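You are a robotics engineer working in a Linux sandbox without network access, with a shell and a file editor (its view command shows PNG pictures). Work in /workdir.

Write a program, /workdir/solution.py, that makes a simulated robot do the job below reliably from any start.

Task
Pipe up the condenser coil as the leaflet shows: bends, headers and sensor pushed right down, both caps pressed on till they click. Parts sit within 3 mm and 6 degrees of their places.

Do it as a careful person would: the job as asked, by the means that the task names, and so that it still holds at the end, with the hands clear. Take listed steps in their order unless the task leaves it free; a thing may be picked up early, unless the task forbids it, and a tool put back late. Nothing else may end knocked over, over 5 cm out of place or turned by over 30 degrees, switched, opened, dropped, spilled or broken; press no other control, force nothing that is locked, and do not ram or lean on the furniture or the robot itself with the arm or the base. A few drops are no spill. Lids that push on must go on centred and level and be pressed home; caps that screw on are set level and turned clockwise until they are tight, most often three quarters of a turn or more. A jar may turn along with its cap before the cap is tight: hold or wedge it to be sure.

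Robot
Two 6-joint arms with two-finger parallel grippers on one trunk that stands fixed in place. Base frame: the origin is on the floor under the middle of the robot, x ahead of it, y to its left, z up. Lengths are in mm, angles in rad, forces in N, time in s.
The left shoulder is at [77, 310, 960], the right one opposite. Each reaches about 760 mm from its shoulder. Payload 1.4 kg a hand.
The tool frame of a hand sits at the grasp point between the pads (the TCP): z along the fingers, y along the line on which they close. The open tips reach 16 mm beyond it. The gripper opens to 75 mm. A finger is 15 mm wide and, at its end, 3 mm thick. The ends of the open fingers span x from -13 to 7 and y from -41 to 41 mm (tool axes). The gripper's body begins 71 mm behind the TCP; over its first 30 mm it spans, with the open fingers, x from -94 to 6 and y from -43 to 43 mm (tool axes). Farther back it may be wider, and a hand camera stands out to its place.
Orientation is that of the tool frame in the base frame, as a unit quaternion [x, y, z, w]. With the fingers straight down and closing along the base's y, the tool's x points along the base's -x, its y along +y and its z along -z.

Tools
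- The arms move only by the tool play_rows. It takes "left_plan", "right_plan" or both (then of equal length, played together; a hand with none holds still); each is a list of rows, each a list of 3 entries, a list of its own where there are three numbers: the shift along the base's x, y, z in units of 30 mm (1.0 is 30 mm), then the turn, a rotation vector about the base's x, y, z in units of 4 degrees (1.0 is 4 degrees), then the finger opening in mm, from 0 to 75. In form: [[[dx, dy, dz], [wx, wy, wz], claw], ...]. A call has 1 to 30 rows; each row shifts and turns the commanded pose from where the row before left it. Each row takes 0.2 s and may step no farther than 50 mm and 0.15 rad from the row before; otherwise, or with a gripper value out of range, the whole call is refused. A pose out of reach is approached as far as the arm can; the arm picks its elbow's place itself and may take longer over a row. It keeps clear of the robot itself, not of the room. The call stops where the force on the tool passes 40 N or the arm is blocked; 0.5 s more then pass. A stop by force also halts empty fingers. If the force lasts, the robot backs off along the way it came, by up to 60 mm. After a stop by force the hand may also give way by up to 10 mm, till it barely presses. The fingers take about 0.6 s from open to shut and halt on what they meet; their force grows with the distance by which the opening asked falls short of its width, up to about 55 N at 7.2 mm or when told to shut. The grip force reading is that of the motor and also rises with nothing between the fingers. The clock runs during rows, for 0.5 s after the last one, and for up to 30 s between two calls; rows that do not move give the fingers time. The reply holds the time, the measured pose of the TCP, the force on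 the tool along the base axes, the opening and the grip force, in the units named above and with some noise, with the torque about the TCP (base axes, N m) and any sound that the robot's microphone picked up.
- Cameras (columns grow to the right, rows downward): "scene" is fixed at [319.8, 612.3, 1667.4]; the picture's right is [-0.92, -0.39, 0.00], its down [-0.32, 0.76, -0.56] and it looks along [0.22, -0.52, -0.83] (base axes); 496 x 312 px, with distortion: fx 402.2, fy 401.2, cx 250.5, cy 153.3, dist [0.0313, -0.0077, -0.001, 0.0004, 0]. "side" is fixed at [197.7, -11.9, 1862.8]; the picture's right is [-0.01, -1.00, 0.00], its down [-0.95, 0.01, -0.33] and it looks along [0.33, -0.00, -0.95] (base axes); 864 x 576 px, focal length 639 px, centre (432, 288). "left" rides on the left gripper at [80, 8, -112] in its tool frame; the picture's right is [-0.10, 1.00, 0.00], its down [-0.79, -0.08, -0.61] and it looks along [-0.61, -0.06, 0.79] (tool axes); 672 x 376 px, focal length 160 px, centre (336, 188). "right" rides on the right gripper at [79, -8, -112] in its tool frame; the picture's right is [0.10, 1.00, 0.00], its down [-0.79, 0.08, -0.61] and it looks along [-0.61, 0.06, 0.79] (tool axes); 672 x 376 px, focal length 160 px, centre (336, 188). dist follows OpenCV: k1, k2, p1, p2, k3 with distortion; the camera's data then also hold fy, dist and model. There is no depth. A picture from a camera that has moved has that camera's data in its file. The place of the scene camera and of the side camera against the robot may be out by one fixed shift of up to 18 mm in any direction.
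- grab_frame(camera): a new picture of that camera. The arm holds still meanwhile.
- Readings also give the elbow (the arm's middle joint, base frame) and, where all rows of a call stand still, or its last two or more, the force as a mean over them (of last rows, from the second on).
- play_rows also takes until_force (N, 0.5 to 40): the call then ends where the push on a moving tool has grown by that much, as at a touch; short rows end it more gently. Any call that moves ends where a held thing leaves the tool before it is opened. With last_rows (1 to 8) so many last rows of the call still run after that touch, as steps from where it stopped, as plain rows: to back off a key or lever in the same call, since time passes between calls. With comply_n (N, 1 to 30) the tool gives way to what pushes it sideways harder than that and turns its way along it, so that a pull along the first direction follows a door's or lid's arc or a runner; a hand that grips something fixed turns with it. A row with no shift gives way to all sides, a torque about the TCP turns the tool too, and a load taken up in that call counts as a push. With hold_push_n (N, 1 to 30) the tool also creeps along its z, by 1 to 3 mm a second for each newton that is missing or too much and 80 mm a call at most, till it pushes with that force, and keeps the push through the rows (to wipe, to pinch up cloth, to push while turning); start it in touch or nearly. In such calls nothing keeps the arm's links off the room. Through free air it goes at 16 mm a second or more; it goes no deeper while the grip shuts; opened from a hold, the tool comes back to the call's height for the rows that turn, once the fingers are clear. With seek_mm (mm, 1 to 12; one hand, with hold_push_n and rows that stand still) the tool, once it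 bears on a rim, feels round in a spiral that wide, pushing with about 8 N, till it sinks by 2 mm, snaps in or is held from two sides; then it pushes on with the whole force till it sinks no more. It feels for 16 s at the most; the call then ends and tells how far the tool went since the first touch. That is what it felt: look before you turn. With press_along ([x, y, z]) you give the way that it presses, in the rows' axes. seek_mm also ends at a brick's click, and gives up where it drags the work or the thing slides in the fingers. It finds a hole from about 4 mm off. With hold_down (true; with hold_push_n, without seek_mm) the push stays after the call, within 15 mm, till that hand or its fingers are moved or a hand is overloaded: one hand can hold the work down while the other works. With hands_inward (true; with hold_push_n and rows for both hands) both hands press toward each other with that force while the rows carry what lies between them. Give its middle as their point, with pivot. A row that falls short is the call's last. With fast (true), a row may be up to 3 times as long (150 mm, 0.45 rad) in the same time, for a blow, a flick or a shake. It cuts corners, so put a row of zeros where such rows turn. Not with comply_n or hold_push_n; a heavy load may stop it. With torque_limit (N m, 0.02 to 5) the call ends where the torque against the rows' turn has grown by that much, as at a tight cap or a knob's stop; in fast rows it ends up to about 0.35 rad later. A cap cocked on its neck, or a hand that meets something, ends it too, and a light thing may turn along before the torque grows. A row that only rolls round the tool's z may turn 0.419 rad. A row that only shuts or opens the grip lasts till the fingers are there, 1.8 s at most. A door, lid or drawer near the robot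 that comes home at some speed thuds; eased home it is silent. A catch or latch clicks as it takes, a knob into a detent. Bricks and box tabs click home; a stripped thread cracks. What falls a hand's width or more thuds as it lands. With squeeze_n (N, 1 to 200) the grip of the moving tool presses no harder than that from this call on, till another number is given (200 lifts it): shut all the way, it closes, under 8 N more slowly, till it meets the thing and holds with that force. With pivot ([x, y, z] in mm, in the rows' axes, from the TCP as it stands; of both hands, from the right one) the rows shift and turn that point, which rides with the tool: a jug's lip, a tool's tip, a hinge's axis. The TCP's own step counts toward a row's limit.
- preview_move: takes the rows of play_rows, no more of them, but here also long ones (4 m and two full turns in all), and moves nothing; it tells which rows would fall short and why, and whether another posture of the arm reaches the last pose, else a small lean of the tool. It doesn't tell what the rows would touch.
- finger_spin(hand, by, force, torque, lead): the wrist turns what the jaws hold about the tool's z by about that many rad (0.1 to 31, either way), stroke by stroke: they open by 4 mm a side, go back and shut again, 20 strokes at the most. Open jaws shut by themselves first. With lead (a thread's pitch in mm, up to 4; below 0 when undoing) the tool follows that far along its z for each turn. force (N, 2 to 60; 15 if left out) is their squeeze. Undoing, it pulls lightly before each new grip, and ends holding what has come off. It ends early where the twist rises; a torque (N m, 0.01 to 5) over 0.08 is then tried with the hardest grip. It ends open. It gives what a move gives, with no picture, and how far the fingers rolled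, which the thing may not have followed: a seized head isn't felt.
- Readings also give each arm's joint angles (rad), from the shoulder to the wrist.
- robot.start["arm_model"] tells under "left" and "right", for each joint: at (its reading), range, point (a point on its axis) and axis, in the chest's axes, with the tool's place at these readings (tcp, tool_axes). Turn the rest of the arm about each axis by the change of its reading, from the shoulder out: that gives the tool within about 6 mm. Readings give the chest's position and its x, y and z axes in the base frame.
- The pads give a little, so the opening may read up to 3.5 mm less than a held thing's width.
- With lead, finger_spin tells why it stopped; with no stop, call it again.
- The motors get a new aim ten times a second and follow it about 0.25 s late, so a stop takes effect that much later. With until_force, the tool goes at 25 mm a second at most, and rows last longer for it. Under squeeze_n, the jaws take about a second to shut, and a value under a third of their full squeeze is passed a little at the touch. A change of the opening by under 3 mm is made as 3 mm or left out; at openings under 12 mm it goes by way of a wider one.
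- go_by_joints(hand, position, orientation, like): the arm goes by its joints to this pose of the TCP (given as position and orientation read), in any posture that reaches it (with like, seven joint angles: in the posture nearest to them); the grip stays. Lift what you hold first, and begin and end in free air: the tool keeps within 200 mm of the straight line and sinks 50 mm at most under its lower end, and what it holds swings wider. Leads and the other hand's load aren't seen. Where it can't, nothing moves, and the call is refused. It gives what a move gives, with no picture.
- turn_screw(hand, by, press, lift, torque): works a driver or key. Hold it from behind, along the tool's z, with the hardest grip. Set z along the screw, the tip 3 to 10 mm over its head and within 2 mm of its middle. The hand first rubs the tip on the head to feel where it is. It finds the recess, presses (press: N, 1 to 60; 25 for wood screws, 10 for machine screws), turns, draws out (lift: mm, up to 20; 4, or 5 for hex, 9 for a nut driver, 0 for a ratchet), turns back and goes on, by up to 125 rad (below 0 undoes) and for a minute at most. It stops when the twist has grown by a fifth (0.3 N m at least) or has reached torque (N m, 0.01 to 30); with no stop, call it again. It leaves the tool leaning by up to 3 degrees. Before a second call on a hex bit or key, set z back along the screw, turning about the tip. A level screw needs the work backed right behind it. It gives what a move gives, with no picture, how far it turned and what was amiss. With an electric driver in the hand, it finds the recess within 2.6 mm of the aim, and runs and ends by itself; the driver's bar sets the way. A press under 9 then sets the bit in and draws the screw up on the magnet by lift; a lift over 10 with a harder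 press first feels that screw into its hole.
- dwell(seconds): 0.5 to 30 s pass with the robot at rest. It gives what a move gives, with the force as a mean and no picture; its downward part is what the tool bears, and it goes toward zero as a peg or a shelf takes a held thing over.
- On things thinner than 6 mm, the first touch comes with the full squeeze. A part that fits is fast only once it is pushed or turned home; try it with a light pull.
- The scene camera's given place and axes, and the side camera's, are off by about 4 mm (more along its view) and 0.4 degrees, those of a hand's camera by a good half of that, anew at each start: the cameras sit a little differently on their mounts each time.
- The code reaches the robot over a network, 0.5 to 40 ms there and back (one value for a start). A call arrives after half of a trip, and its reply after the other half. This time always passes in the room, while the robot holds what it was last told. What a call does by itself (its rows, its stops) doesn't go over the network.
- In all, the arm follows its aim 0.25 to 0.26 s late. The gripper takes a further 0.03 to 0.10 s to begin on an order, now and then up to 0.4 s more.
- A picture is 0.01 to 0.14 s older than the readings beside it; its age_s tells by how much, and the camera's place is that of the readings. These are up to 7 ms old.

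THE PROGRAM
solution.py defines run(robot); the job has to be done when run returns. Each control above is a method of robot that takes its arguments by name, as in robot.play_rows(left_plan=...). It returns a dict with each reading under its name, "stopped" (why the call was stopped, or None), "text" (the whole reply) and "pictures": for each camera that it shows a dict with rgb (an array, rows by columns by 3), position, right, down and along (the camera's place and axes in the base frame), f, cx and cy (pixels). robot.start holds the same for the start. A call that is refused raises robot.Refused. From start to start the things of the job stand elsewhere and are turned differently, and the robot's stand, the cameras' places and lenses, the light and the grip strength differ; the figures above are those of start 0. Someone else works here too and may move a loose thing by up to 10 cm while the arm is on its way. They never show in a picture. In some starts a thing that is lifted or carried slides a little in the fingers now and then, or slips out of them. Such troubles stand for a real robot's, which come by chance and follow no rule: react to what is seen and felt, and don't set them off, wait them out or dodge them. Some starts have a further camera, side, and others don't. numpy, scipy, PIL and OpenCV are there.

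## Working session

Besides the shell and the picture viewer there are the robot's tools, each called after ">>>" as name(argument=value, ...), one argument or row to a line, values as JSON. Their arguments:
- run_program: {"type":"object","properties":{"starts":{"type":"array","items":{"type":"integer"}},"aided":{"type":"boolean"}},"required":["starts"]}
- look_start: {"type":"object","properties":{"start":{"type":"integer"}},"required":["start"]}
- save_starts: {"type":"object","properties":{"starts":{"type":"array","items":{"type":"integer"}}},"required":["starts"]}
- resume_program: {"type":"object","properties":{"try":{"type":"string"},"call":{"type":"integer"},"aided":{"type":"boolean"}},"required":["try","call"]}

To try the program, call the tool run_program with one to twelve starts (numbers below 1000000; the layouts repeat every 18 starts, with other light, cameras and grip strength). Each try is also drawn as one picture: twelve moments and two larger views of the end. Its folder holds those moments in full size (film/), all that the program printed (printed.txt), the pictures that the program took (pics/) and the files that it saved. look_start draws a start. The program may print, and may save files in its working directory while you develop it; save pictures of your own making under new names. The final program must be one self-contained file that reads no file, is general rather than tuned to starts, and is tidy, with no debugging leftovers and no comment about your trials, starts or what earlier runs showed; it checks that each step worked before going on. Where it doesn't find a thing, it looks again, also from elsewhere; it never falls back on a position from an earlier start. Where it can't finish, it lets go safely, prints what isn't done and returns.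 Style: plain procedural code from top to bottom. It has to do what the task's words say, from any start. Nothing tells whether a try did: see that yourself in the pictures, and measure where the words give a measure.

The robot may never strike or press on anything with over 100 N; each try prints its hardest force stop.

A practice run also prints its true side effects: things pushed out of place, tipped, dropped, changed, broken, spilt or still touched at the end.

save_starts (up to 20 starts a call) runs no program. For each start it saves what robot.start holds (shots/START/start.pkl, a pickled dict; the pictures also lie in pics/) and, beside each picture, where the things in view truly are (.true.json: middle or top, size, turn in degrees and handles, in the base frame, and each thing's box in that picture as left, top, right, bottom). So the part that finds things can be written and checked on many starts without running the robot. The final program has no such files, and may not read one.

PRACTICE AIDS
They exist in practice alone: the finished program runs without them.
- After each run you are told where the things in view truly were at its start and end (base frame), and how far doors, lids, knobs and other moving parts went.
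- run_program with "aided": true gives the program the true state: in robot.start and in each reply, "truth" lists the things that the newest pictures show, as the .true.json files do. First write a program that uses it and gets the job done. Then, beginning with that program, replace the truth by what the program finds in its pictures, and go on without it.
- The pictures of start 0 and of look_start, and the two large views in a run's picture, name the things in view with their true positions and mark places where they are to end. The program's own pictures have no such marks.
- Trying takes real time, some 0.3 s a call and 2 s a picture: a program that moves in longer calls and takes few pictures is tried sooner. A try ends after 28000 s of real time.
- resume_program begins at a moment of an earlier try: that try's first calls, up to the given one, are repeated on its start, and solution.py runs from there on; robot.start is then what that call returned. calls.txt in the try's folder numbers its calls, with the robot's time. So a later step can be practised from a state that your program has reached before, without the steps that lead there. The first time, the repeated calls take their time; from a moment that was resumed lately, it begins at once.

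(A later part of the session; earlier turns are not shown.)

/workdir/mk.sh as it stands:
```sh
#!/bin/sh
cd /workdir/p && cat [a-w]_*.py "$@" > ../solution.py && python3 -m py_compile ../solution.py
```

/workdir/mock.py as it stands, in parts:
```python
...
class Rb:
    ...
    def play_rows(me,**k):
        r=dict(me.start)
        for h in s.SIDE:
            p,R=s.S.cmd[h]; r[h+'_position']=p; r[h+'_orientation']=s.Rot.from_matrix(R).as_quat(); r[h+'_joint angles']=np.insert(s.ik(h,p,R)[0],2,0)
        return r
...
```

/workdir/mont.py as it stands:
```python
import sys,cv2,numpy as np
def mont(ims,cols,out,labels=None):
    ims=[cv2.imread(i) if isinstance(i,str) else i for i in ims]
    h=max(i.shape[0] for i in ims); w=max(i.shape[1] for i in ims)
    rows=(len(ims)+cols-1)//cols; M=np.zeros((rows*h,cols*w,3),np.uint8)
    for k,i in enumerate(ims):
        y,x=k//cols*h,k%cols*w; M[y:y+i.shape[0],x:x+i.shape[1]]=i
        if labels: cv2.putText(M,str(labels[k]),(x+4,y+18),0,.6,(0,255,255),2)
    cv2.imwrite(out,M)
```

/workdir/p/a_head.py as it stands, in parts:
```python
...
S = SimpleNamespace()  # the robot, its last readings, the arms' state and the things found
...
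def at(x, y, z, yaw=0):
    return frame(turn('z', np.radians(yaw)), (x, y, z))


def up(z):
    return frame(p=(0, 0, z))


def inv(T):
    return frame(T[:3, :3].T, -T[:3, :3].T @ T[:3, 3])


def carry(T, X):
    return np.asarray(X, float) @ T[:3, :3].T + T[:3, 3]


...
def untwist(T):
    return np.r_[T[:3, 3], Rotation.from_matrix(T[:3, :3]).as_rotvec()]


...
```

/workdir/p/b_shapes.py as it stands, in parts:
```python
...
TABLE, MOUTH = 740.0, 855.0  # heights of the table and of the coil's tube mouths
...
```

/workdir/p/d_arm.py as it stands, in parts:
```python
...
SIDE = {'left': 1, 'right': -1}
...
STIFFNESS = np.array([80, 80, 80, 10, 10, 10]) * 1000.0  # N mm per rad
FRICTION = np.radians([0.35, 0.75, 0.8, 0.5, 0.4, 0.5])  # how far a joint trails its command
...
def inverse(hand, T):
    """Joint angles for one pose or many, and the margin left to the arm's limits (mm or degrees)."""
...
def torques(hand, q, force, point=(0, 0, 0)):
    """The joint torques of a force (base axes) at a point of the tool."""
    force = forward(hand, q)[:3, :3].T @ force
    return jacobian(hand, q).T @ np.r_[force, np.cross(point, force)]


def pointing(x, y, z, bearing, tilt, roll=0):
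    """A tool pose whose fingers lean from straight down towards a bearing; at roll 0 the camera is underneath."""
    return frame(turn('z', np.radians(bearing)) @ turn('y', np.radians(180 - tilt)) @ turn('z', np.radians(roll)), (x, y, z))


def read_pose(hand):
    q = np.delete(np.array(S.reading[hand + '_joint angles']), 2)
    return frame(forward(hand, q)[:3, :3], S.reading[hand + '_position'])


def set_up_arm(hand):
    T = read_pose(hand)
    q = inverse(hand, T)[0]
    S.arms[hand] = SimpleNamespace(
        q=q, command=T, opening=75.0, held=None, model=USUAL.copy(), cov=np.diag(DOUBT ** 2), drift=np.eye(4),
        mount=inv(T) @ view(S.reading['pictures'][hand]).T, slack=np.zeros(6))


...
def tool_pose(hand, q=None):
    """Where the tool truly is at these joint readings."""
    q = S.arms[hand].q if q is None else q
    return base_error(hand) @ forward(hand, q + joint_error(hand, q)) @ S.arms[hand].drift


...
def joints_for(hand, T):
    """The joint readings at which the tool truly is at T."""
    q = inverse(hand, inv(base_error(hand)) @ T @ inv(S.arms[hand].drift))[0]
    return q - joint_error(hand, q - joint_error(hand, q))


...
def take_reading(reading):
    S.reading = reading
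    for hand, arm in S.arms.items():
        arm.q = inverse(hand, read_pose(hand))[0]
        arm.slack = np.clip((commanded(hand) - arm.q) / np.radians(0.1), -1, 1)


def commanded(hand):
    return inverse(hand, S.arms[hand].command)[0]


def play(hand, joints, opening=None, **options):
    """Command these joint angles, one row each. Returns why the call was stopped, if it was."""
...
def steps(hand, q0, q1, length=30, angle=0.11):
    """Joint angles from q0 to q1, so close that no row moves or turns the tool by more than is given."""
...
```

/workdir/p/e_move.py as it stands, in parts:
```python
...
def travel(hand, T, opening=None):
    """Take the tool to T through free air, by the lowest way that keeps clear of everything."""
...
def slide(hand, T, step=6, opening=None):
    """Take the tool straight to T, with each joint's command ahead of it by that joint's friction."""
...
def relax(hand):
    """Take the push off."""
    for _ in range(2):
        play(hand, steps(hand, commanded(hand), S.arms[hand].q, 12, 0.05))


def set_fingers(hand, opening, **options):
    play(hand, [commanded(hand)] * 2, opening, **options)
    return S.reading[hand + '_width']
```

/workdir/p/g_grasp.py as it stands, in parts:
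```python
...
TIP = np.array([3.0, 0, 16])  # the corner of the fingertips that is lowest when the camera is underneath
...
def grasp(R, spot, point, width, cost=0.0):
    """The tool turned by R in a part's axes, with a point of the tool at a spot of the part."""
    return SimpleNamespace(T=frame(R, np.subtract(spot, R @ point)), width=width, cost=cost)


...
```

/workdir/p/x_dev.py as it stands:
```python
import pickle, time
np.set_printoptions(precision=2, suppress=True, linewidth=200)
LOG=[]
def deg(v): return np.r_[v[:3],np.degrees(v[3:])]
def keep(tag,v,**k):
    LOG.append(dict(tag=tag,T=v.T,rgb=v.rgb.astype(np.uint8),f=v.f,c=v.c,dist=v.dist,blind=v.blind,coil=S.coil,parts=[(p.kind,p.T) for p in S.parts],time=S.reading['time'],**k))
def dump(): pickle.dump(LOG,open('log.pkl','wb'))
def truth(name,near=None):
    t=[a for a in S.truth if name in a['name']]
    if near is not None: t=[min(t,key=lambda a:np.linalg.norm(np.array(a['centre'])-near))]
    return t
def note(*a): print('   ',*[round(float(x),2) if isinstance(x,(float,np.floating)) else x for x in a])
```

```bash
cd /workdir && cat > p/x5.py <<'E'
def run(robot):
    S.robot, S.reading, S.arms, S.parts, S.fixtures = robot, robot.start, {}, [], []
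    for hand in SIDE: set_up_arm(hand)
    S.coil=at(650,20,MOUTH); rng=np.random.default_rng(0)
    hand='left'; T=pointing(560,120,960,-20,35); travel(hand,T); Q=inverse(hand,T)[0]; arm=S.arms[hand]
    print(S.reading['text']); print(robot.preview_move(left_plan=[[[0,0,0],[0,0,0],75]]))
    def err(): return np.degrees(arm.q-Q), read_pose(hand)[:3,3]-T[:3,3]
    def come(sg): 
        a=Q+sg*np.radians(2.5); play(hand,steps(hand,commanded(hand),a,20)+[a]+steps(hand,a,Q,10))
    def centre(tag):
        E=[]
        for sg in (1,-1,1,-1): come(sg*np.ones(6)); E.append(np.r_[err()])
        print(tag,'centre',np.mean(E,0))
    pat=np.array([1,1,-1,1,1,1])
    centre('first')
    for name,amps,rep in (('A',np.linspace(2,.5,14),2),('B',np.linspace(2.4,.5,28),1),('A',np.linspace(2,.5,14),2)):
        for k in range(4):
            come(rng.choice([-1,1],6))
            play(hand,[Q+(-1)**i*a*FRICTION*pat for i,a in enumerate(amps) for _ in range(rep)]+[Q])
            print(name,np.r_[err()])
        centre(name)
    for k in range(3): robot.play_rows(left_plan=[[[0,0.004,0],[0,0,0],75]]*29+[[[0,-0.004*29,0],[0,0,0],75]])
    centre('tiny')
E
./mk.sh x_dev.py x5.py
```

```text
(no output)
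```

>>> run_program(
  starts=[0],
)

```text
start 0: the program ran to its end; ended at 177 s after 49 calls; force stops 0; side effects: none; picture: runs/013_start0/film.png
truly, at the start (base frame, mm): copper coil bend middle [491.0, 237.0, 761.0], turned -173.0 degrees; copper coil bend middle [496.0, 159.0, 766.0], turned -7.0 degrees; copper coil bend middle [491.0, 118.0, 766.0], turned -7.0 degrees; copper coil bend middle [486.0, 76.0, 766.0], turned -7.0 degrees; copper coil bend middle [481.0, 34.0, 766.0], turned -7.0 degrees; copper coil bend middle [475.0, -7.0, 766.0], turned -7.0 degrees; copper coil bend middle [470.0, -49.0, 766.0], turned -7.0 degrees; copper coil bend middle [465.0, -91.0, 766.0], turned -7.0 degrees; copper coil bend middle [460.0, -132.0, 766.0], turned -7.0 degrees; copper coil bend middle [455.0, -174.0, 766.0], turned -7.0 degrees; inlet header middle [676.0, 309.0, 793.0], turned 4.0 degrees; outlet header middle [655.0, -204.0, 793.0], turned 0.0 degrees; yellow coil sensor middle [515.0, -306.0, 767.0], turned -168.0 degrees; red header cap middle [538.0, 388.0, 749.0], turned -148.0 degrees; blue header cap middle [776.0, -257.0, 749.0], turned -102.0 degrees
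truly, at the end (base frame, mm): copper coil bend middle [491.0, 237.0, 761.0], turned -173.0 degrees; copper coil bend middle [496.0, 159.0, 766.0], turned -7.0 degrees; copper coil bend middle [491.0, 118.0, 766.0], turned -7.0 degrees; copper coil bend middle [486.0, 76.0, 766.0], turned -7.0 degrees; copper coil bend middle [481.0, 34.0, 766.0], turned -7.0 degrees; copper coil bend middle [475.0, -7.0, 766.0], turned -7.0 degrees; copper coil bend middle [470.0, -49.0, 766.0], turned -7.0 degrees; copper coil bend middle [465.0, -91.0, 766.0], turned -7.0 degrees; copper coil bend middle [460.0, -132.0, 766.0], turned -7.0 degrees; copper coil bend middle [455.0, -174.0, 766.0], turned -7.0 degrees; inlet header middle [676.0, 309.0, 793.0], turned 4.0 degrees; outlet header middle [655.0, -204.0, 793.0], turned 0.0 degrees; yellow coil sensor middle [515.0, -306.0, 767.0], turned -168.0 degrees; red header cap middle [538.0, 388.0, 749.0], turned -148.0 degrees; blue header cap middle [776.0, -257.0, 749.0], turned -102.0 degrees; bend holder block middle [478.0, 14.0, 747.0], turned -97.0 degrees
time: 4.9
left_position: [559.9, 122.5, 961.4]
left_orientation: [0.164, 0.939, -0.053, 0.297]
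left_contact_force: [-4.9, 1.3, -0.9]
left_torque: [0.02, 0.05, 0.02]
left_width: 75.0
left_finger_force: 0.0
left_joint angles: [0.339, 0.635, 0.0, 1.133, 0.761, 1.562, -0.005]
left_elbow: [226.1, 241.0, 1172.9]
right_position: [253.8, -474.3, 1007.4]
right_orientation: [0.002, 1.0, -0.006, -0.002]
right_contact_force: [0.0, 0.3, 0.6]
right_torque: [0.04, 0.02, 0.03]
right_width: 75.0
right_finger_force: 0.1
right_joint angles: [-0.625, 0.087, 0.0, 1.627, 1.424, 1.583, -0.621]
right_elbow: [94.9, -324.9, 1223.0]
left joints allow a turn about the tool's z of: [2.094, -2.094]
chest position: [-0.0, -0.1, 960.0]
chest axes: [[1.0, 0.0, 0.0], [0.0, 1.0, 0.0], [0.0, 0.0, 1.0]]
{'stopped': None, 'text': 'every row is in reach', 'every row is in reach': '', 'pictures': {}}
first centre [-0.01  0.27 -0.09  0.22 -0.1  -0.06 -0.68  0.12 -2.08]
A [ 0.03  0.34 -0.42  0.27  0.02 -0.    0.4  -0.4  -0.9 ]
A [-0.09  0.09  0.02 -0.16 -0.16  0.05  0.6   0.1  -0.7 ]
A [ 0.    0.48  0.01 -0.13 -0.    0.03  0.4  -0.2  -4.1 ]
A [-0.02  0.08  0.63 -0.41  0.05 -0.06 -0.6   0.6  -3.9 ]
A centre [-0.16  0.04  0.63 -0.45 -0.16 -0.09 -0.38  1.25 -3.42]
B [-0.02 -0.23  0.6  -0.47 -0.06  0.1  -0.4   0.1  -0.8 ]
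B [-0.24  0.04  0.39 -0.29 -0.06  0.06  0.4   2.   -2.2 ]
B [-0.24  0.24  0.28  0.01 -0.06 -0.17 -0.3   2.4  -3.9 ]
B [-0.37 -0.09  0.69 -0.52 -0.16 -0.    0.5   3.   -2.5 ]
B centre [-0.33  0.15  0.24 -0.1  -0.22 -0.26  0.3   2.75 -2.55]
A [-0.33  0.    0.4  -0.27 -0.13 -0.08  0.5   2.7  -2.  ]
A [-0.25 -0.26  0.52 -0.47 -0.12 -0.18  0.6   2.    0.  ]
A [-0.39  0.44  0.2  -0.46 -0.28 -0.42  2.    2.6  -4.4 ]
A [-0.51 -0.02  0.75 -0.55 -0.11 -0.27  0.9   4.6  -3.5 ]
A centre [-0.47 -0.12  1.25 -0.74 -0.3  -0.28 -0.55  4.12 -5.28]
tiny centre [-0.24  0.12  0.77 -0.51 -0.2  -0.12 -0.43  2.   -4.88]
```

```bash
cd /workdir && cat > p/x5.py <<'E'
def run(robot):
    S.robot, S.reading, S.arms, S.parts, S.fixtures = robot, robot.start, {}, [], []
    for hand in SIDE: set_up_arm(hand)
    S.coil=at(650,20,MOUTH); rng=np.random.default_rng(0)
    hand='left'; T=pointing(560,120,960,-20,35); travel(hand,T); Q=inverse(hand,T)[0]; arm=S.arms[hand]
    print(robot.preview_move(left_plan=[[[10,0,0],[0,0,0],75]])['text'])
    print(robot.preview_move(left_plan=[[[10.01,0,0],[0,0,0],75]])['text'])
    print(robot.preview_move(left_plan=[[[0,0,20],[0,0,0],75]])['text'])
    def centre(tag):
        E=[]
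        for sg in (1,-1,1,-1):
            r=robot.play_rows(left_plan=[[[sg,sg,sg],[0,0,0],75] if 0 else [[.8*sg,.8*sg,.8*sg],[0,0,0],75],[[0,0,0],[0,0,0],75]]+[[[-.2*sg]*3,[0,0,0],75]]*4); take_reading(r); E.append(np.r_[np.degrees(arm.q-Q), read_pose(hand)[:3,3]-T[:3,3]])
        print(tag,'centre',np.mean(E,0))
    centre('first'); centre('again')
    def rep(rows,n,tag):
        for k in range(n): robot.play_rows(left_plan=rows)
        centre(tag)
    Z=[0,0,0]
    rep([[[.3*s,.3*s,.3*s],Z,75] for s in (1,-1)*15],4,'exact shifts')
    rep([[Z,[.3*s,.3*s,.3*s],75] for s in (1,-1)*15],4,'exact turns')
    rep([[[.104]*3,Z,75],[[.104]*3,Z,75],[[-.208]*3,Z,75]]*10,3,'.104 (round .01: -9; round .1mm: -1.2ish)')
    rep([[[.106]*3,Z,75],[[.106]*3,Z,75],[[-.212]*3,Z,75]]*10,3,'.106')
    rep([[[.1015]*3,Z,75],[[.1015]*3,Z,75],[[-.203]*3,Z,75]]*10,3,'.1015 (round .1mm: -3)')
    rep([[[.1004]*3,Z,75],[[.1004]*3,Z,75],[[-.2008]*3,Z,75]]*10,6,'.1004 (round .001: -1.8)')
    rep([[Z,Z,75]]*2,20,'zero calls')
E
./mk.sh x_dev.py x5.py
```

```text
(no output)
```

>>> run_program(
  starts=[0],
)

```text
start 0: the program ran to its end; ended at 237 s after 83 calls; force stops 0; side effects: none; picture: runs/014_start0/film.png
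truly, at the start (base frame, mm): copper coil bend middle [491.0, 237.0, 761.0], turned -173.0 degrees; copper coil bend middle [496.0, 159.0, 766.0], turned -7.0 degrees; copper coil bend middle [491.0, 118.0, 766.0], turned -7.0 degrees; copper coil bend middle [486.0, 76.0, 766.0], turned -7.0 degrees; copper coil bend middle [481.0, 34.0, 766.0], turned -7.0 degrees; copper coil bend middle [475.0, -7.0, 766.0], turned -7.0 degrees; copper coil bend middle [470.0, -49.0, 766.0], turned -7.0 degrees; copper coil bend middle [465.0, -91.0, 766.0], turned -7.0 degrees; copper coil bend middle [460.0, -132.0, 766.0], turned -7.0 degrees; copper coil bend middle [455.0, -174.0, 766.0], turned -7.0 degrees; inlet header middle [676.0, 309.0, 793.0], turned 4.0 degrees; outlet header middle [655.0, -204.0, 793.0], turned 0.0 degrees; yellow coil sensor middle [515.0, -306.0, 767.0], turned -168.0 degrees; red header cap middle [538.0, 388.0, 749.0], turned -148.0 degrees; blue header cap middle [776.0, -257.0, 749.0], turned -102.0 degrees
truly, at the end (base frame, mm): copper coil bend middle [491.0, 237.0, 761.0], turned -173.0 degrees; copper coil bend middle [496.0, 159.0, 766.0], turned -7.0 degrees; copper coil bend middle [491.0, 118.0, 766.0], turned -7.0 degrees; copper coil bend middle [486.0, 76.0, 766.0], turned -7.0 degrees; copper coil bend middle [481.0, 34.0, 766.0], turned -7.0 degrees; copper coil bend middle [475.0, -7.0, 766.0], turned -7.0 degrees; copper coil bend middle [470.0, -49.0, 766.0], turned -7.0 degrees; copper coil bend middle [465.0, -91.0, 766.0], turned -7.0 degrees; copper coil bend middle [460.0, -132.0, 766.0], turned -7.0 degrees; copper coil bend middle [455.0, -174.0, 766.0], turned -7.0 degrees; inlet header middle [676.0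, 309.0, 793.0], turned 4.0 degrees; outlet header middle [655.0, -204.0, 793.0], turned 0.0 degrees; yellow coil sensor middle [515.0, -306.0, 767.0], turned -168.0 degrees; red header cap middle [538.0, 388.0, 749.0], turned -148.0 degrees; blue header cap middle [776.0, -257.0, 749.0], turned -102.0 degrees; bend holder block middle [478.0, 14.0, 747.0], turned -97.0 degrees
left hand would fall short: row 1 (row 1: the arm can't take that pose from this posture; short by 243.0 mm and 0.0 rad; no clear posture reaches the last pose from here)
left hand would fall short: row 1 (row 1: the arm can't take that pose from this posture; short by 243.0 mm and 0.0 rad; no clear posture reaches the last pose from here)
left hand would fall short: row 1 (row 1: the arm can't take that pose from this posture; short by 509.0 mm and 0.0 rad; no clear posture reaches the last pose from here)
first centre [-0.15  0.29  0.12 -0.59 -0.38  0.15  1.77 -0.4  -2.22]
again centre [-0.13  0.6  -0.49 -0.17 -0.42  0.13  2.25 -0.92 -2.05]
exact shifts centre [-0.13  0.46 -0.22 -0.52 -0.45  0.09  2.58 -1.12 -1.83]
exact turns centre [-0.12  0.38 -0.36 -0.14 -0.24  0.15  1.8  -0.35 -0.98]
.104 (round .01: -9; round .1mm: -1.2ish) centre [-0.1   0.4  -0.26 -0.26 -0.2   0.16  1.88 -0.45 -1.55]
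.106 centre [-0.21  0.6  -0.57 -0.2  -0.54  0.09  2.77 -0.7  -1.47]
.1015 (round .1mm: -3) centre [ 0.3   0.05  0.91 -1.03 -0.26  0.56 -0.83 -3.9  -4.22]
.1004 (round .001: -1.8) centre [ 0.25 -0.1   1.28 -1.37 -0.3   0.52 -0.75 -3.55 -4.53]
zero calls centre [ 0.34 -0.04  1.25 -1.4  -0.23  0.55 -0.83 -4.28 -4.93]
```

```bash
cd /workdir && python3 - <<'E'
s=open('p/d_arm.py').read()
s=s.replace("""HIGH))
            spin =""","""HIGH))
            T[:3, 3] = T[:3, 3].round(1)  # the robot keeps its command to a tenth of a millimetre
            spin =""")
open('p/d_arm.py','w').write(s)
E
cat > p/x5.py <<'E'
def run(robot):
    S.robot, S.reading, S.arms, S.parts, S.fixtures = robot, robot.start, {}, [], []
    for hand in SIDE: set_up_arm(hand)
    S.coil=at(650,20,MOUTH); rng=np.random.default_rng(0)
    hand='left'; arm=S.arms[hand]
    for T in (pointing(660,80,960,-20,45),pointing(470,200,850,-10,20)):
        travel(hand,T); Q=inverse(hand,T)[0]
        def err(): return np.degrees(arm.q-Q), read_pose(hand)[:3,3]-T[:3,3]
        pat=np.array([1,1,-1,-1,1,-1])
        for name,amps,rep in (('A 1.7-.6 x2',np.linspace(1.7,.6,12),2),('B 2.2-.6',np.linspace(2.2,.6,24),1),('C 1.6-.6',np.linspace(1.6,.6,24),1),('D 3-.8',np.linspace(3,.8,24),1),('E 2.2-.6 n12',np.linspace(2.2,.6,12),1),('F 1.3-.7 x2',np.linspace(1.3,.7,12),2)):
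            E=[]
            for k in range(8):
                a=Q+rng.choice([-1,1],6)*np.radians(2.2)
                play(hand,steps(hand,commanded(hand),a,30)+[a]+steps(hand,a,Q,30)+[Q+(-1)**i*a*FRICTION*pat for i,a in enumerate(amps) for _ in range(rep)]+[Q])
                E.append(np.r_[err()])
            E=np.array(E); print(name,'\n  mean',E.mean(0),'\n   std',E.std(0))
E
./mk.sh x_dev.py x5.py
```

```text
(no output)
```

>>> run_program(
  starts=[0],
)

```text
start 0: the program ran to its end; ended at 580 s after 101 calls; force stops 0; side effects: none; picture: runs/015_start0/film.png
truly, at the start (base frame, mm): copper coil bend middle [491.0, 237.0, 761.0], turned -173.0 degrees; copper coil bend middle [496.0, 159.0, 766.0], turned -7.0 degrees; copper coil bend middle [491.0, 118.0, 766.0], turned -7.0 degrees; copper coil bend middle [486.0, 76.0, 766.0], turned -7.0 degrees; copper coil bend middle [481.0, 34.0, 766.0], turned -7.0 degrees; copper coil bend middle [475.0, -7.0, 766.0], turned -7.0 degrees; copper coil bend middle [470.0, -49.0, 766.0], turned -7.0 degrees; copper coil bend middle [465.0, -91.0, 766.0], turned -7.0 degrees; copper coil bend middle [460.0, -132.0, 766.0], turned -7.0 degrees; copper coil bend middle [455.0, -174.0, 766.0], turned -7.0 degrees; inlet header middle [676.0, 309.0, 793.0], turned 4.0 degrees; outlet header middle [655.0, -204.0, 793.0], turned 0.0 degrees; yellow coil sensor middle [515.0, -306.0, 767.0], turned -168.0 degrees; red header cap middle [538.0, 388.0, 749.0], turned -148.0 degrees; blue header cap middle [776.0, -257.0, 749.0], turned -102.0 degrees
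truly, at the end (base frame, mm): copper coil bend middle [491.0, 237.0, 761.0], turned -173.0 degrees; copper coil bend middle [496.0, 159.0, 766.0], turned -7.0 degrees; copper coil bend middle [491.0, 118.0, 766.0], turned -7.0 degrees; copper coil bend middle [486.0, 76.0, 766.0], turned -7.0 degrees; copper coil bend middle [481.0, 34.0, 766.0], turned -7.0 degrees; copper coil bend middle [475.0, -7.0, 766.0], turned -7.0 degrees; copper coil bend middle [470.0, -49.0, 766.0], turned -7.0 degrees; copper coil bend middle [465.0, -91.0, 766.0], turned -7.0 degrees; copper coil bend middle [460.0, -132.0, 766.0], turned -7.0 degrees; copper coil bend middle [455.0, -174.0, 766.0], turned -7.0 degrees; inlet header middle [676.0, 309.0, 793.0], turned 4.0 degrees; outlet header middle [655.0, -204.0, 793.0], turned 0.0 degrees; yellow coil sensor middle [515.0, -306.0, 767.0], turned -168.0 degrees; red header cap middle [538.0, 388.0, 749.0], turned -148.0 degrees; blue header cap middle [776.0, -257.0, 749.0], turned -102.0 degrees; bend holder block middle [478.0, 14.0, 747.0], turned -97.0 degrees
A 1.7-.6 x2 
  mean [  0.28  -2.31   9.51  -3.99   0.3   -0.51  -9.81   1.65 -29.47] 
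   std [0.2  1.63 4.46 2.57 0.2  0.36 1.63 1.22 7.25]
B 2.2-.6 
  mean [  0.41  -3.58  13.83  -6.56   0.53  -0.83 -10.62   1.47 -38.12] 
   std [0.09 0.3  1.4  0.68 0.11 0.08 1.26 0.69 5.48]
C 1.6-.6 
  mean [  0.47  -3.97  14.11  -6.66   0.65  -0.9  -10.92   1.28 -35.64] 
   std [0.08 0.64 1.87 0.92 0.14 0.1  1.2  1.07 7.3 ]
D 3-.8 
  mean [  0.39  -3.9   13.81  -6.58   0.52  -0.94 -10.26   1.6  -34.56] 
   std [0.08 0.43 1.67 0.91 0.08 0.1  1.32 1.07 7.13]
E 2.2-.6 n12 
  mean [  0.45  -4.23  14.6   -6.96   0.63  -0.77 -10.9    1.3  -35.3 ] 
   std [0.06 0.8  1.19 0.61 0.11 0.11 1.1  0.59 6.9 ]
F 1.3-.7 x2 
  mean [  0.47  -3.82  13.59  -6.41   0.64  -0.76 -10.57   0.96 -34.34] 
   std [0.09 0.91 1.73 0.93 0.08 0.09 0.95 0.99 4.53]
A 1.7-.6 x2 
  mean [  0.53   1.21   1.25  -1.95   0.48  -0.57  -2.25  -1.55 -12.99] 
   std [0.07 0.07 0.23 0.2  0.11 0.09 1.19 0.67 1.23]
B 2.2-.6 
  mean [  0.56   1.38   1.04  -1.83   0.52  -0.25  -1.9   -2.01 -13.28] 
   std [0.06 0.04 0.23 0.22 0.1  0.21 1.24 0.29 0.93]
C 1.6-.6 
  mean [  0.45   1.29   1.18  -1.99   0.31  -0.12  -1.91  -1.91 -13.23] 
   std [0.08 0.13 0.16 0.13 0.16 0.15 0.83 0.36 0.94]
D 3-.8 
  mean [  0.32   1.38   1.2   -1.88  -0.01  -0.09  -2.66  -1.73 -14.  ] 
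   std [0.09 0.15 0.25 0.28 0.16 0.14 0.89 0.66 0.93]
E 2.2-.6 n12 
  mean [  0.32   1.57   0.74  -1.48  -0.08  -0.04  -2.02  -2.13 -13.49] 
   std [0.09 0.12 0.21 0.18 0.07 0.09 0.91 0.87 1.24]
F 1.3-.7 x2 
  mean [  0.3    1.55   0.7   -1.41  -0.11  -0.08  -1.97  -2.05 -13.19] 
   std [0.07 0.15 0.25 0.29 0.09 0.08 1.04 0.28 1.1 ]
```

```bash
cd /workdir && head -12 runs/015_start0/calls.txt | cut -c1-300; python3 - <<'E'
from lg import *
for T in (pointing(660,80,960,-20,45),pointing(470,200,850,-10,20)):
    q,m=inverse('left',T); print(np.degrees(q),m)
E
cat runs/007_start17/printed.txt | head -30 | cut -c1-250; sed -n 55,83p runs/007_start17/solution.py | cut -c1-220
```

```text
1 5.5 s play_rows
2 12.0 s play_rows
3 18.6 s play_rows
4 21.5 s play_rows
5 27.7 s play_rows
6 34.2 s play_rows
7 40.8 s play_rows
8 41.5 s play_rows
9 48.2 s play_rows
10 48.9 s play_rows
11 55.5 s play_rows
12 61.8 s play_rows
[20.16 67.29 13.75 53.96 90.11  0.11] -4.295628206202082
[13.85 29.33 97.62 33.09 91.32  3.62] 54.855142231221336
fast  [-0.4  -1.09  0.63 -0.5   0.38 -0.42  1.12  5.38  7.99] [0.09 0.24 0.3  0.2  0.12 0.17 0.86 0.77 1.65]
mid   [-0.29 -0.74  0.6  -0.61  0.38 -0.43  0.97  4.18  5.05] [0.1  0.15 0.2  0.21 0.13 0.11 0.7  0.58 1.13]
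slow  [-0.49 -1.    0.68 -0.25  0.19 -0.83  0.64  6.02  6.18] [0.1  0.23 0.16 0.29 0.18 0.17 0.48 1.1  1.39]
ease  [-0.67 -1.38  0.92 -0.14  0.07 -0.92  0.07  7.92  8.15] [0.06 0.13 0.29 0.23 0.18 0.14 0.38 0.74 0.74]
d2    [-0.35 -0.52  0.44  0.27 -0.17 -0.39 -0.88  4.06  1.56] [0.06 0.12 0.15 0.17 0.09 0.06 0.42 0.43 0.81]
d4    [-0.24 -0.73  0.94 -0.26  0.05 -0.34 -1.59  3.58  1.37] [0.06 0.16 0.27 0.3  0.11 0.09 0.5  0.48 1.09]
d2s   [-0.17 -0.83  1.39 -0.69  0.14 -0.34 -2.27  3.5   0.28] [0.09 0.24 0.27 0.21 0.11 0.1  0.73 0.65 2.46]
d2c   [-0.14 -0.85  1.38 -0.8   0.2  -0.45 -1.89  3.42  1.19] [0.05 0.26 0.23 0.18 0.08 0.11 0.45 0.61 2.41]
    n=int(max(1,np.ceil(np.linalg.norm(p-p0)/step),np.ceil(np.linalg.norm(w)/turn)))
    return [(p0+(p-p0)*k/n,Rot.from_rotvec(w*k/n).as_matrix()@R0) for k in range(1,n+1)]
def report(hand,tag=''):
    p,R=pose(S.r,hand); pc,Rc=S.cmd[hand]; q=joints(S.r,hand)
    print(tag,'t',S.r['time'],'p',p,'dp',p-pc,'dR',Rot.from_matrix(R@Rc.T).as_rotvec(degrees=True),'dq',np.degrees(q-ik(hand,pc,Rc)[0]),'fk',fk(hand,q)[0]-p,'F',np.array(S.r[hand+'_contact_force']),'w',S.r[hand+'_width']
def snap(cam,tag=''):
    r=S.robot.grab_frame(camera=cam); LOG.append((tag,cam,r,{h:S.cmd[h] for h in SIDE},{k:v for k,v in S.r.items() if k!='pictures'})); return r['pictures'][cam]
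def dump(): pickle.dump(LOG,open('log.pkl','wb'))
def jac(hand,q):
    p,R=fk(hand,q); J=np.zeros((6,6))
    for k in range(6):
        d=np.zeros(6); d[k]=1e-5; p1,R1=fk(hand,q+d)
        J[:3,k]=(p1-p)/1e-5/1000; J[3:,k]=Rot.from_matrix(R1@R.T).as_rotvec()/1e-5
    return J
def run(robot):
    begin(robot); h='left'; rng=np.random.default_rng(0)
    play(h,path(h,np.array([480,300,1000.]),tool(0,30,0)))
    out={}
    p,R=np.array([620,130,930.]),tool(-20,45,80)
    play(h,path(h,p,R)); q0,_=ik(h,p,R); d=np.radians([.35,.75,1,.55,.5,.55])*np.array([1,1,-1,1,-1,1])
    k=np.arange(24)
    seqs=dict(fast=[-4,-4,-4,0,0,0],mid=[-4,-4,-3,-2,-1,0,0],slow=[-4,-4]+list(np.linspace(-4,0,14))+[0],ease=[-5,-5,-3,-1.7,-.9,-.4,-.15,0,0],
      d2=list(np.linspace(3,.3,24)*(-1)**k)+[0,0],d4=list(np.linspace(2.2,.3,24)*(-1)**(k//2))+[0,0],d2s=list(np.linspace(2.5,.6,8)*(-1)**k[:8])+[0,0],d2c=list(1.2*(-1)**k[:10])+[0,0])
    for name,seq in seqs.items():
        out[name]=[]
        for n in range(10):
            q1=q0+rng.normal(0,.6,6)*d
            play(h,[fk(h,q1+a*d) for a in seq]); out[name].append(np.r_[np.degrees(joints(S.r,h)-q1),pose(S.r,h)[0]-fk(h,q1)[0]])
        print(name.ljust(5),np.mean(out[name],0),np.std(out[name],0))
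```

```bash
cd /workdir && cat > p/x5.py <<'E'
TREMOR = FRICTION * [1, 1, -1, -1, 1, -1]
def trem(way,a,b): return [q+(-1)**k*x*TREMOR for k,(q,x) in enumerate(zip(way,np.linspace(a,b,len(way))))]
def sounds(): return [l for l in S.reading['text'].split('\n') if not l.startswith(('left_','right_','chest','time','truth','left joints','stops so'))]
def run(robot):
    S.robot, S.reading, S.arms, S.parts, S.fixtures = robot, robot.start, {}, [], []
    for hand in SIDE: set_up_arm(hand)
    S.coil=at(650,20,MOUTH)
    hand='left'; arm=S.arms[hand]; set_fingers(hand,0)
    def go(T):
        travel(hand,up(30)@T)
        for z in (30,30,8,-4):
            g=joints_for(hand,up(z)@T); play(hand,trem(steps(hand,commanded(hand),g,3),1.3,1.3)+trem([g]*14,1.6,.6)+[g])
            if z>20: arm.command=read_pose(hand)
        print('at',carry(tool_pose(hand),TIP)-carry(T,TIP),np.array(S.reading[hand+'_contact_force']))
    def show(tag,T):
        c=arm.command; m=read_pose(hand)
        print(tag,carry(tool_pose(hand),TIP)-carry(T,TIP),'rot',deg(untwist(inv(T)@tool_pose(hand)))[3:],'F',np.array(S.reading[hand+'_contact_force']),'c-q',np.degrees(commanded(hand)-arm.q),np.linalg.norm(c[:3,3]-m[:3,3]).round(1),*sounds())
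    for tilt,x in ((40,600),(20,500)):
        T=grasp(pointing(0,0,0,15,tilt)[:3,:3],(x,480,740),TIP,0).T
        go(T); q0=arm.q.copy()
        for F in range(4,34,3):
            load=torques(hand,q0,[0,0,-F],TIP)/STIFFNESS
            way=steps(hand,commanded(hand),q0+load,8,.04); st=play(hand,trem(way+way[-1:]*8,1.5,.6)+way[-1:]); show('F%d'%F,T)
            if st: break
        relax(hand); slide(hand,up(30)@T)
        go(T)
        for F in (10,20,30):
            take_reading(robot.play_rows(left_plan=[[[0,0,0],[0,0,0],0]]*15,hold_push_n=F,press_along=[0,0,-1])); show('hold%d'%F,T)
        take_reading(robot.play_rows(left_plan=[[[0,0,0],[0,0,0],0]]*3)); show('after',T)
        take_reading(robot.play_rows(left_plan=[[[0,0,1],[0,0,0],0]]*4)); show('up',T); arm.command=read_pose(hand)
E
./mk.sh x_dev.py x5.py
```

```text
(no output)
```

>>> run_program(
  starts=[2],
)

```text
start 2: the program ran to its end; ended at 151 s after 51 calls; force stops 1, the hardest at 40 N; side effects: none; picture: runs/016_start2/film.png
truly, at the start (base frame, mm): copper coil bend middle [467.0, 172.0, 766.0], turned 3.0 degrees; copper coil bend middle [469.0, 130.0, 766.0], turned 3.0 degrees; copper coil bend middle [471.0, 88.0, 766.0], turned 3.0 degrees; copper coil bend middle [473.0, 46.0, 766.0], turned 3.0 degrees; copper coil bend middle [475.0, 4.0, 766.0], turned 3.0 degrees; copper coil bend middle [477.0, -38.0, 766.0], turned 3.0 degrees; copper coil bend middle [479.0, -80.0, 766.0], turned 3.0 degrees; copper coil bend middle [482.0, -122.0, 766.0], turned 3.0 degrees; copper coil bend middle [484.0, -164.0, 766.0], turned 3.0 degrees; copper coil bend middle [486.0, -206.0, 766.0], turned 3.0 degrees; inlet header middle [666.0, 281.0, 793.0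], turned 3.0 degrees; outlet header middle [682.0, -258.0, 793.0], turned 0.0 degrees; yellow coil sensor middle [540.0, -254.0, 767.0], turned -176.0 degrees; red header cap middle [705.0, 344.0, 749.0], turned -115.0 degrees; blue header cap middle [666.0, -418.0, 749.0], turned 157.0 degrees
truly, at the end (base frame, mm): copper coil bend middle [467.0, 172.0, 766.0], turned 3.0 degrees; copper coil bend middle [469.0, 130.0, 766.0], turned 3.0 degrees; copper coil bend middle [471.0, 88.0, 766.0], turned 3.0 degrees; copper coil bend middle [473.0, 46.0, 766.0], turned 3.0 degrees; copper coil bend middle [475.0, 4.0, 766.0], turned 3.0 degrees; copper coil bend middle [477.0, -38.0, 766.0], turned 3.0 degrees; copper coil bend middle [479.0, -80.0, 766.0], turned 3.0 degrees; copper coil bend middle [482.0, -122.0, 766.0], turned 3.0 degrees; copper coil bend middle [484.0, -164.0, 766.0], turned 3.0 degrees; copper coil bend middle [486.0, -206.0, 766.0], turned 3.0 degrees; inlet header middle [666.0, 281.0, 793.0], turned 3.0 degrees; outlet header middle [682.0, -258.0, 793.0], turned 0.0 degrees; yellow coil sensor middle [540.0, -254.0, 767.0], turned -176.0 degrees; red header cap middle [705.0, 344.0, 749.0], turned -115.0 degrees; blue header cap middle [666.0, -418.0, 749.0], turned 157.0 degrees; header holder block middle [666.0, 281.0, 747.0], turned -87.0 degrees
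.2  0.1]
hold10 [10.18  2.7  -2.45] rot [ 0.07 -2.46  0.36] F [-9.  -2.6 10.6] c-q [ 0.05 -0.67  0.35  2.83  0.2   0.21] 10.2
hold20 [30.58  9.29 -4.44] rot [-0.1  -6.88  0.48] F [-13.3  -4.2  16.8] c-q [ 0.04 -3.39  2.32  8.06  0.28  0.13] 30.5
hold30 [39.86 11.08 -2.15] rot [ 0.02 -8.7   0.8 ] F [-4.9 -2.   3.5] c-q [ 0.01 -4.3   3.47  9.64  0.46  0.29] 39.4 stopped in row 5 (left hand): the force on the tool passed its limit at 40 N (the readings are from after the stop); the commanded pose is now the measured one
after [40.25 10.93 -1.63] rot [ 0.02 -8.87  0.82] F [-1.6 -1.6  1.2] c-q [-0.   -4.24  3.36  9.87  0.45  0.29] 39.7
up [ 34.9    6.38 103.08] rot [ 0.27 -7.1   0.9 ] F [-1.1 -0.6 -2.3] c-q [-0.18  8.32  7.08 -8.3   0.38  0.21] 111.3
at [3.14 2.7  1.09] [-1.3 -1.3  1.1]
F4 [2.89 2.05 0.6 ] rot [ 0.27 -0.99 -0.01] F [-3.  -1.4  4.5] c-q [0.08 1.4  0.46 1.37 0.31 0.08] 19.7
F7 [ 3.68 -0.19  0.4 ] rot [ 0.4  -0.71  0.25] F [-1.3 -1.8  7.4] c-q [-0.04  2.18  1.42  1.71  0.34  0.09] 34.6
F10 [2.92 0.72 0.3 ] rot [ 0.37 -0.71  0.17] F [2.5 1.1 9.9] c-q [0.01 3.21 1.86 2.62 0.38 0.15] 49.3
F13 [ 2.01  0.99 -0.5 ] rot [ 0.3  -0.88  0.02] F [ 1.7  0.6 11.8] c-q [0.05 4.37 1.85 4.02 0.38 0.07] 63.1
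F16 [ 1.29  1.14 -1.01] rot [ 0.29 -0.48 -0.  ] F [-0.7 -1.5 16.2] c-q [0.05 5.12 2.83 4.26 0.36 0.08] 77.1
F19 [ 0.47  2.14 -1.32] rot [ 0.4  -0.44 -0.06] F [ 1.1  0.8 18.3] c-q [0.19 6.11 3.32 5.1  0.56 0.23] 91.1
F22 [-0.91  1.29 -1.83] rot [ 0.28 -0.08 -0.36] F [-1.  -0.2 21.2] c-q [ 0.12  7.09  3.85  5.63  0.39 -0.07] 104.0
F25 [-1.63 -1.47 -3.22] rot [0.47 0.3  0.03] F [-2.6 -0.8 24.2] c-q [-0.    7.91  4.41  6.21  0.48  0.05] 116.1
F28 [-3.11 -2.63 -4.81] rot [0.48 0.42 0.31] F [ 0.7 -0.6 27.1] c-q [-0.03  8.97  4.44  7.39  0.47  0.25] 127.7
F31 [-6.69 -0.34 -8.95] rot [ 0.44  1.16 -0.13] F [-1.6 -1.  28.8] c-q [0.2  9.34 5.25 7.84 0.5  0.26] 137.5
at [3.75 5.96 0.8 ] [-1.8  0.   0. ]
hold10 [ 4.13  5.53 -0.1 ] rot [-0.24 -1.42 -0.14] F [-6.4 -1.8 10.7] c-q [ 0.25  0.43 -0.09  1.1   0.08  0.17] 7.1
hold20 [ 4.22  5.64 -0.93] rot [-0.25 -1.09 -0.27] F [-10.2  -3.8  20.1] c-q [0.25 0.07 0.48 0.55 0.04 0.06] 6.8
hold30 [ 4.07  5.65 -2.72] rot [-0.15 -0.38 -0.17] F [-13.3  -5.1  30.6] c-q [ 0.25 -0.59  1.58 -0.52  0.04  0.17] 6.7
after [ 4.07  5.65 -2.72] rot [-0.15 -0.38 -0.17] F [-13.3  -6.1  30.8] c-q [ 0.25 -0.59  1.58 -0.52  0.04  0.17] 6.7
up [-6.06  1.99 43.75] rot [ 0.08  0.39 -0.32] F [-3.  -1.5 -0.8] c-q [ 0.35  5.97  1.33 -7.75  0.19  0.15] 48.0
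```

```bash
cd /workdir && head -14 runs/016_start2/printed.txt
```

```text
at [ 3.08  3.44 -0.17] [ 1.5  0.  -0.5]
F4 [ 3.07  2.32 -0.95] rot [-0.13 -0.65  0.01] F [-0.2  0.6  3.1] c-q [0.02 1.42 1.31 2.56 0.09 0.14] 34.7
F7 [ 1.7   3.84 -2.05] rot [-0.13 -0.72 -0.2 ] F [-1.  -1.5  6.2] c-q [0.13 2.64 1.64 5.29 0.31 0.11] 59.7
F10 [ 0.57  3.63 -2.86] rot [-0.17 -0.6  -0.12] F [-0.8 -0.6  8.8] c-q [0.13 3.89 2.11 7.68 0.33 0.2 ] 84.3
F13 [7.52 4.8  1.97] rot [-0.21 -1.96 -0.22] F [1.  0.  1.1] c-q [0. 0. 0. 0. 0. 0.] 0.0 stopped in row 13 (left hand): the arm was blocked (hand on something outside); the commanded pose is now the measured one
at [ 1.11  0.55 -0.47] [-1.6 -1.2  0.1]
hold10 [10.18  2.7  -2.45] rot [ 0.07 -2.46  0.36] F [-9.  -2.6 10.6] c-q [ 0.05 -0.67  0.35  2.83  0.2   0.21] 10.2
hold20 [30.58  9.29 -4.44] rot [-0.1  -6.88  0.48] F [-13.3  -4.2  16.8] c-q [ 0.04 -3.39  2.32  8.06  0.28  0.13] 30.5
hold30 [39.86 11.08 -2.15] rot [ 0.02 -8.7   0.8 ] F [-4.9 -2.   3.5] c-q [ 0.01 -4.3   3.47  9.64  0.46  0.29] 39.4 stopped in row 5 (left hand): the force on the tool passed its limit at 40 N (the readings are from after the stop); the commanded pose is now the measured one
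after [40.25 10.93 -1.63] rot [ 0.02 -8.87  0.82] F [-1.6 -1.6  1.2] c-q [-0.   -4.24  3.36  9.87  0.45  0.29] 39.7
up [ 34.9    6.38 103.08] rot [ 0.27 -7.1   0.9 ] F [-1.1 -0.6 -2.3] c-q [-0.18  8.32  7.08 -8.3   0.38  0.21] 111.3
at [3.14 2.7  1.09] [-1.3 -1.3  1.1]
F4 [2.89 2.05 0.6 ] rot [ 0.27 -0.99 -0.01] F [-3.  -1.4  4.5] c-q [0.08 1.4  0.46 1.37 0.31 0.08] 19.7
F7 [ 3.68 -0.19  0.4 ] rot [ 0.4  -0.71  0.25] F [-1.3 -1.8  7.4] c-q [-0.04  2.18  1.42  1.71  0.34  0.09] 34.6
```

```bash
cd /workdir && python3 - <<'E'
s=open('p/x5.py').read()
s=s[:s.index("    for tilt,x in")]
s+='''    T=grasp(pointing(0,0,0,15,40)[:3,:3],(600,480,740),TIP,0).T
    for name,opt in (('plain',lambda F:{}),('until',lambda F:dict(until_force=40)),('hold',lambda F:dict(hold_push_n=F,press_along=[0,0,-1])),('comply',lambda F:dict(comply_n=30)),('fast',lambda F:dict(fast=True))):
        print(name); go(T); q0=arm.q.copy()
        for F in (6,10,11,12,13,14,16,18,21,24,27,30):
            load=torques(hand,q0,[0,0,-F],TIP)/STIFFNESS
            way=steps(hand,commanded(hand),q0+load,10,.04); st=play(hand,way+way[-1:],**opt(F)); show('F%d'%F,T)
            if st: break
        relax(hand); slide(hand,up(30)@T)
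'''
open('p/x5.py','w').write(s)
E
./mk.sh x_dev.py x5.py
```

```text
(no output)
```

>>> run_program(
  starts=[2],
)

```text
start 2: the program ran to its end; ended at 148 s after 67 calls; force stops 0; side effects: none; picture: runs/017_start2/film.png
truly, at the start (base frame, mm): copper coil bend middle [467.0, 172.0, 766.0], turned 3.0 degrees; copper coil bend middle [469.0, 130.0, 766.0], turned 3.0 degrees; copper coil bend middle [471.0, 88.0, 766.0], turned 3.0 degrees; copper coil bend middle [473.0, 46.0, 766.0], turned 3.0 degrees; copper coil bend middle [475.0, 4.0, 766.0], turned 3.0 degrees; copper coil bend middle [477.0, -38.0, 766.0], turned 3.0 degrees; copper coil bend middle [479.0, -80.0, 766.0], turned 3.0 degrees; copper coil bend middle [482.0, -122.0, 766.0], turned 3.0 degrees; copper coil bend middle [484.0, -164.0, 766.0], turned 3.0 degrees; copper coil bend middle [486.0, -206.0, 766.0], turned 3.0 degrees; inlet header middle [666.0, 281.0, 793.0], turned 3.0 degrees; outlet header middle [682.0, -258.0, 793.0], turned 0.0 degrees; yellow coil sensor middle [540.0, -254.0, 767.0], turned -176.0 degrees; red header cap middle [705.0, 344.0, 749.0], turned -115.0 degrees; blue header cap middle [666.0, -418.0, 749.0], turned 157.0 degrees
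truly, at the end (base frame, mm): copper coil bend middle [467.0, 172.0, 766.0], turned 3.0 degrees; copper coil bend middle [469.0, 130.0, 766.0], turned 3.0 degrees; copper coil bend middle [471.0, 88.0, 766.0], turned 3.0 degrees; copper coil bend middle [473.0, 46.0, 766.0], turned 3.0 degrees; copper coil bend middle [475.0, 4.0, 766.0], turned 3.0 degrees; copper coil bend middle [477.0, -38.0, 766.0], turned 3.0 degrees; copper coil bend middle [479.0, -80.0, 766.0], turned 3.0 degrees; copper coil bend middle [482.0, -122.0, 766.0], turned 3.0 degrees; copper coil bend middle [484.0, -164.0, 766.0], turned 3.0 degrees; copper coil bend middle [486.0, -206.0, 766.0], turned 3.0 degrees; inlet header middle [666.0, 281.0, 793.0], turned 3.0 degrees; outlet header middle [682.0, -258.0, 793.0], turned 0.0 degrees; yellow coil sensor middle [540.0, -254.0, 767.0], turned -176.0 degrees; red header cap middle [705.0, 344.0, 749.0], turned -115.0 degrees; blue header cap middle [666.0, -418.0, 749.0], turned 157.0 degrees; header holder block middle [666.0, 281.0, 747.0], turned -87.0 degrees
[9.05 1.31 2.81] rot [-0.17 -2.18  0.49] F [ 0.9  0.3 -1.3] c-q [0. 0. 0. 0. 0. 0.] 0.0 stopped in row 2 (left hand): the arm was blocked (hand on something outside); the commanded pose is now the measured one
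hold
at [2.74 1.52 2.2 ] [ 1.3 -0.2  0. ]
F6 [-0.   -1.25 -1.62] rot [0.   0.25 0.1 ] F [-2.  -0.4  7.4] c-q [-0.03  2.14  1.39  4.    0.1  -0.01] 47.7
F10 [-1.43  0.49 -2.57] rot [-0.06  0.71  0.  ] F [-1.8 -0.5 13.7] c-q [0.06 3.56 2.72 6.38 0.23 0.07] 80.9
F11 [-1.97  0.78 -2.89] rot [-0.07  0.88 -0.03] F [-4.1 -0.8 13.6] c-q [0.08 3.9  3.1  6.88 0.26 0.09] 88.9
F12 [-2.05  1.33 -3.3 ] rot [-0.12  0.88 -0.1 ] F [-1.7 -0.4 15.5] c-q [0.1  4.24 3.37 7.68 0.26 0.06] 97.2
F13 [-3.08  1.33 -3.81] rot [-0.11  0.99 -0.09] F [-4.1 -1.6 15.6] c-q [0.15 4.71 3.39 8.47 0.31 0.1 ] 104.5
F14 [-3.08  0.92 -4.  ] rot [-0.11  0.99 -0.1 ] F [-2.7 -1.  16.7] c-q [0.1  5.09 3.61 9.27 0.3  0.07] 112.7
F16 [4.45 1.11 1.44] rot [ 0.02 -0.55  0.1 ] F [ 1.   0.3 -0.8] c-q [0. 0. 0. 0. 0. 0.] 0.0 stopped in row 3 (left hand): the arm was blocked (hand on something outside); the commanded pose is now the measured one
comply
at [ 2.69 -0.88  1.9 ] [ 0.8 -0.5 -0.2]
F6 [-1.87 -0.52 -0.94] rot [-0.07  0.48 -0.07] F [0.8 0.  3.7] c-q [ 0.06  2.4   1.19  3.86  0.13 -0.03] 47.8
F10 [-2.62 -1.7  -2.05] rot [-0.    0.65  0.08] F [2.2 0.2 7.2] c-q [0.02 3.97 1.98 6.89 0.2  0.04] 80.4
F11 [-3.15 -1.97 -2.67] rot [0.01 0.88 0.07] F [0.1 0.2 8.4] c-q [0.01 4.28 2.34 7.38 0.22 0.04] 88.0
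F12 [-4.09 -0.77 -3.09] rot [-0.06  0.99 -0.11] F [ 1.5 -0.2  9.5] c-q [0.08 4.66 2.57 8.05 0.26 0.  ] 95.8
F13 [ 2.7  -0.88  1.46] rot [ 0.02 -0.54  0.16] F [ 0.9  0.4 -0.3] c-q [0. 0. 0. 0. 0. 0.] 0.0 stopped in row 2 (left hand): the arm was blocked (hand on something outside); the commanded pose is now the measured one
fast
at [ 1.16 -1.07 -0.22] [-2.6  0.4 -0.6]
F6 [-1.45  2.2  -1.35] rot [-0.16 -0.49 -0.32] F [2.  0.7 5.6] c-q [0.16 2.35 1.36 4.34 0.12 0.  ] 50.9
F10 [-2.53  1.47 -2.84] rot [-0.05 -0.55 -0.32] F [-1.2  0.2  9.7] c-q [0.16 3.99 1.76 7.97 0.32 0.  ] 83.3
F11 [-3.94  2.39 -3.54] rot [-0.12 -0.55 -0.26] F [-2.3 -1.1 10.4] c-q [0.29 4.45 1.64 9.02 0.35 0.14] 90.5
F12 [-3.53  1.29 -3.53] rot [-0.17 -0.61 -0.32] F [ 1.2 -1.  11.6] c-q [ 0.14  4.89  1.79  9.9   0.24 -0.01] 99.0
F13 [4.31 4.13 2.27] rot [-0.29 -2.7  -0.08] F [ 1.7 -0.3  0.1] c-q [0. 0. 0. 0. 0. 0.] 0.0 stopped in row 2 (left hand): the arm was blocked (hand on something outside); the commanded pose is now the measured one
```

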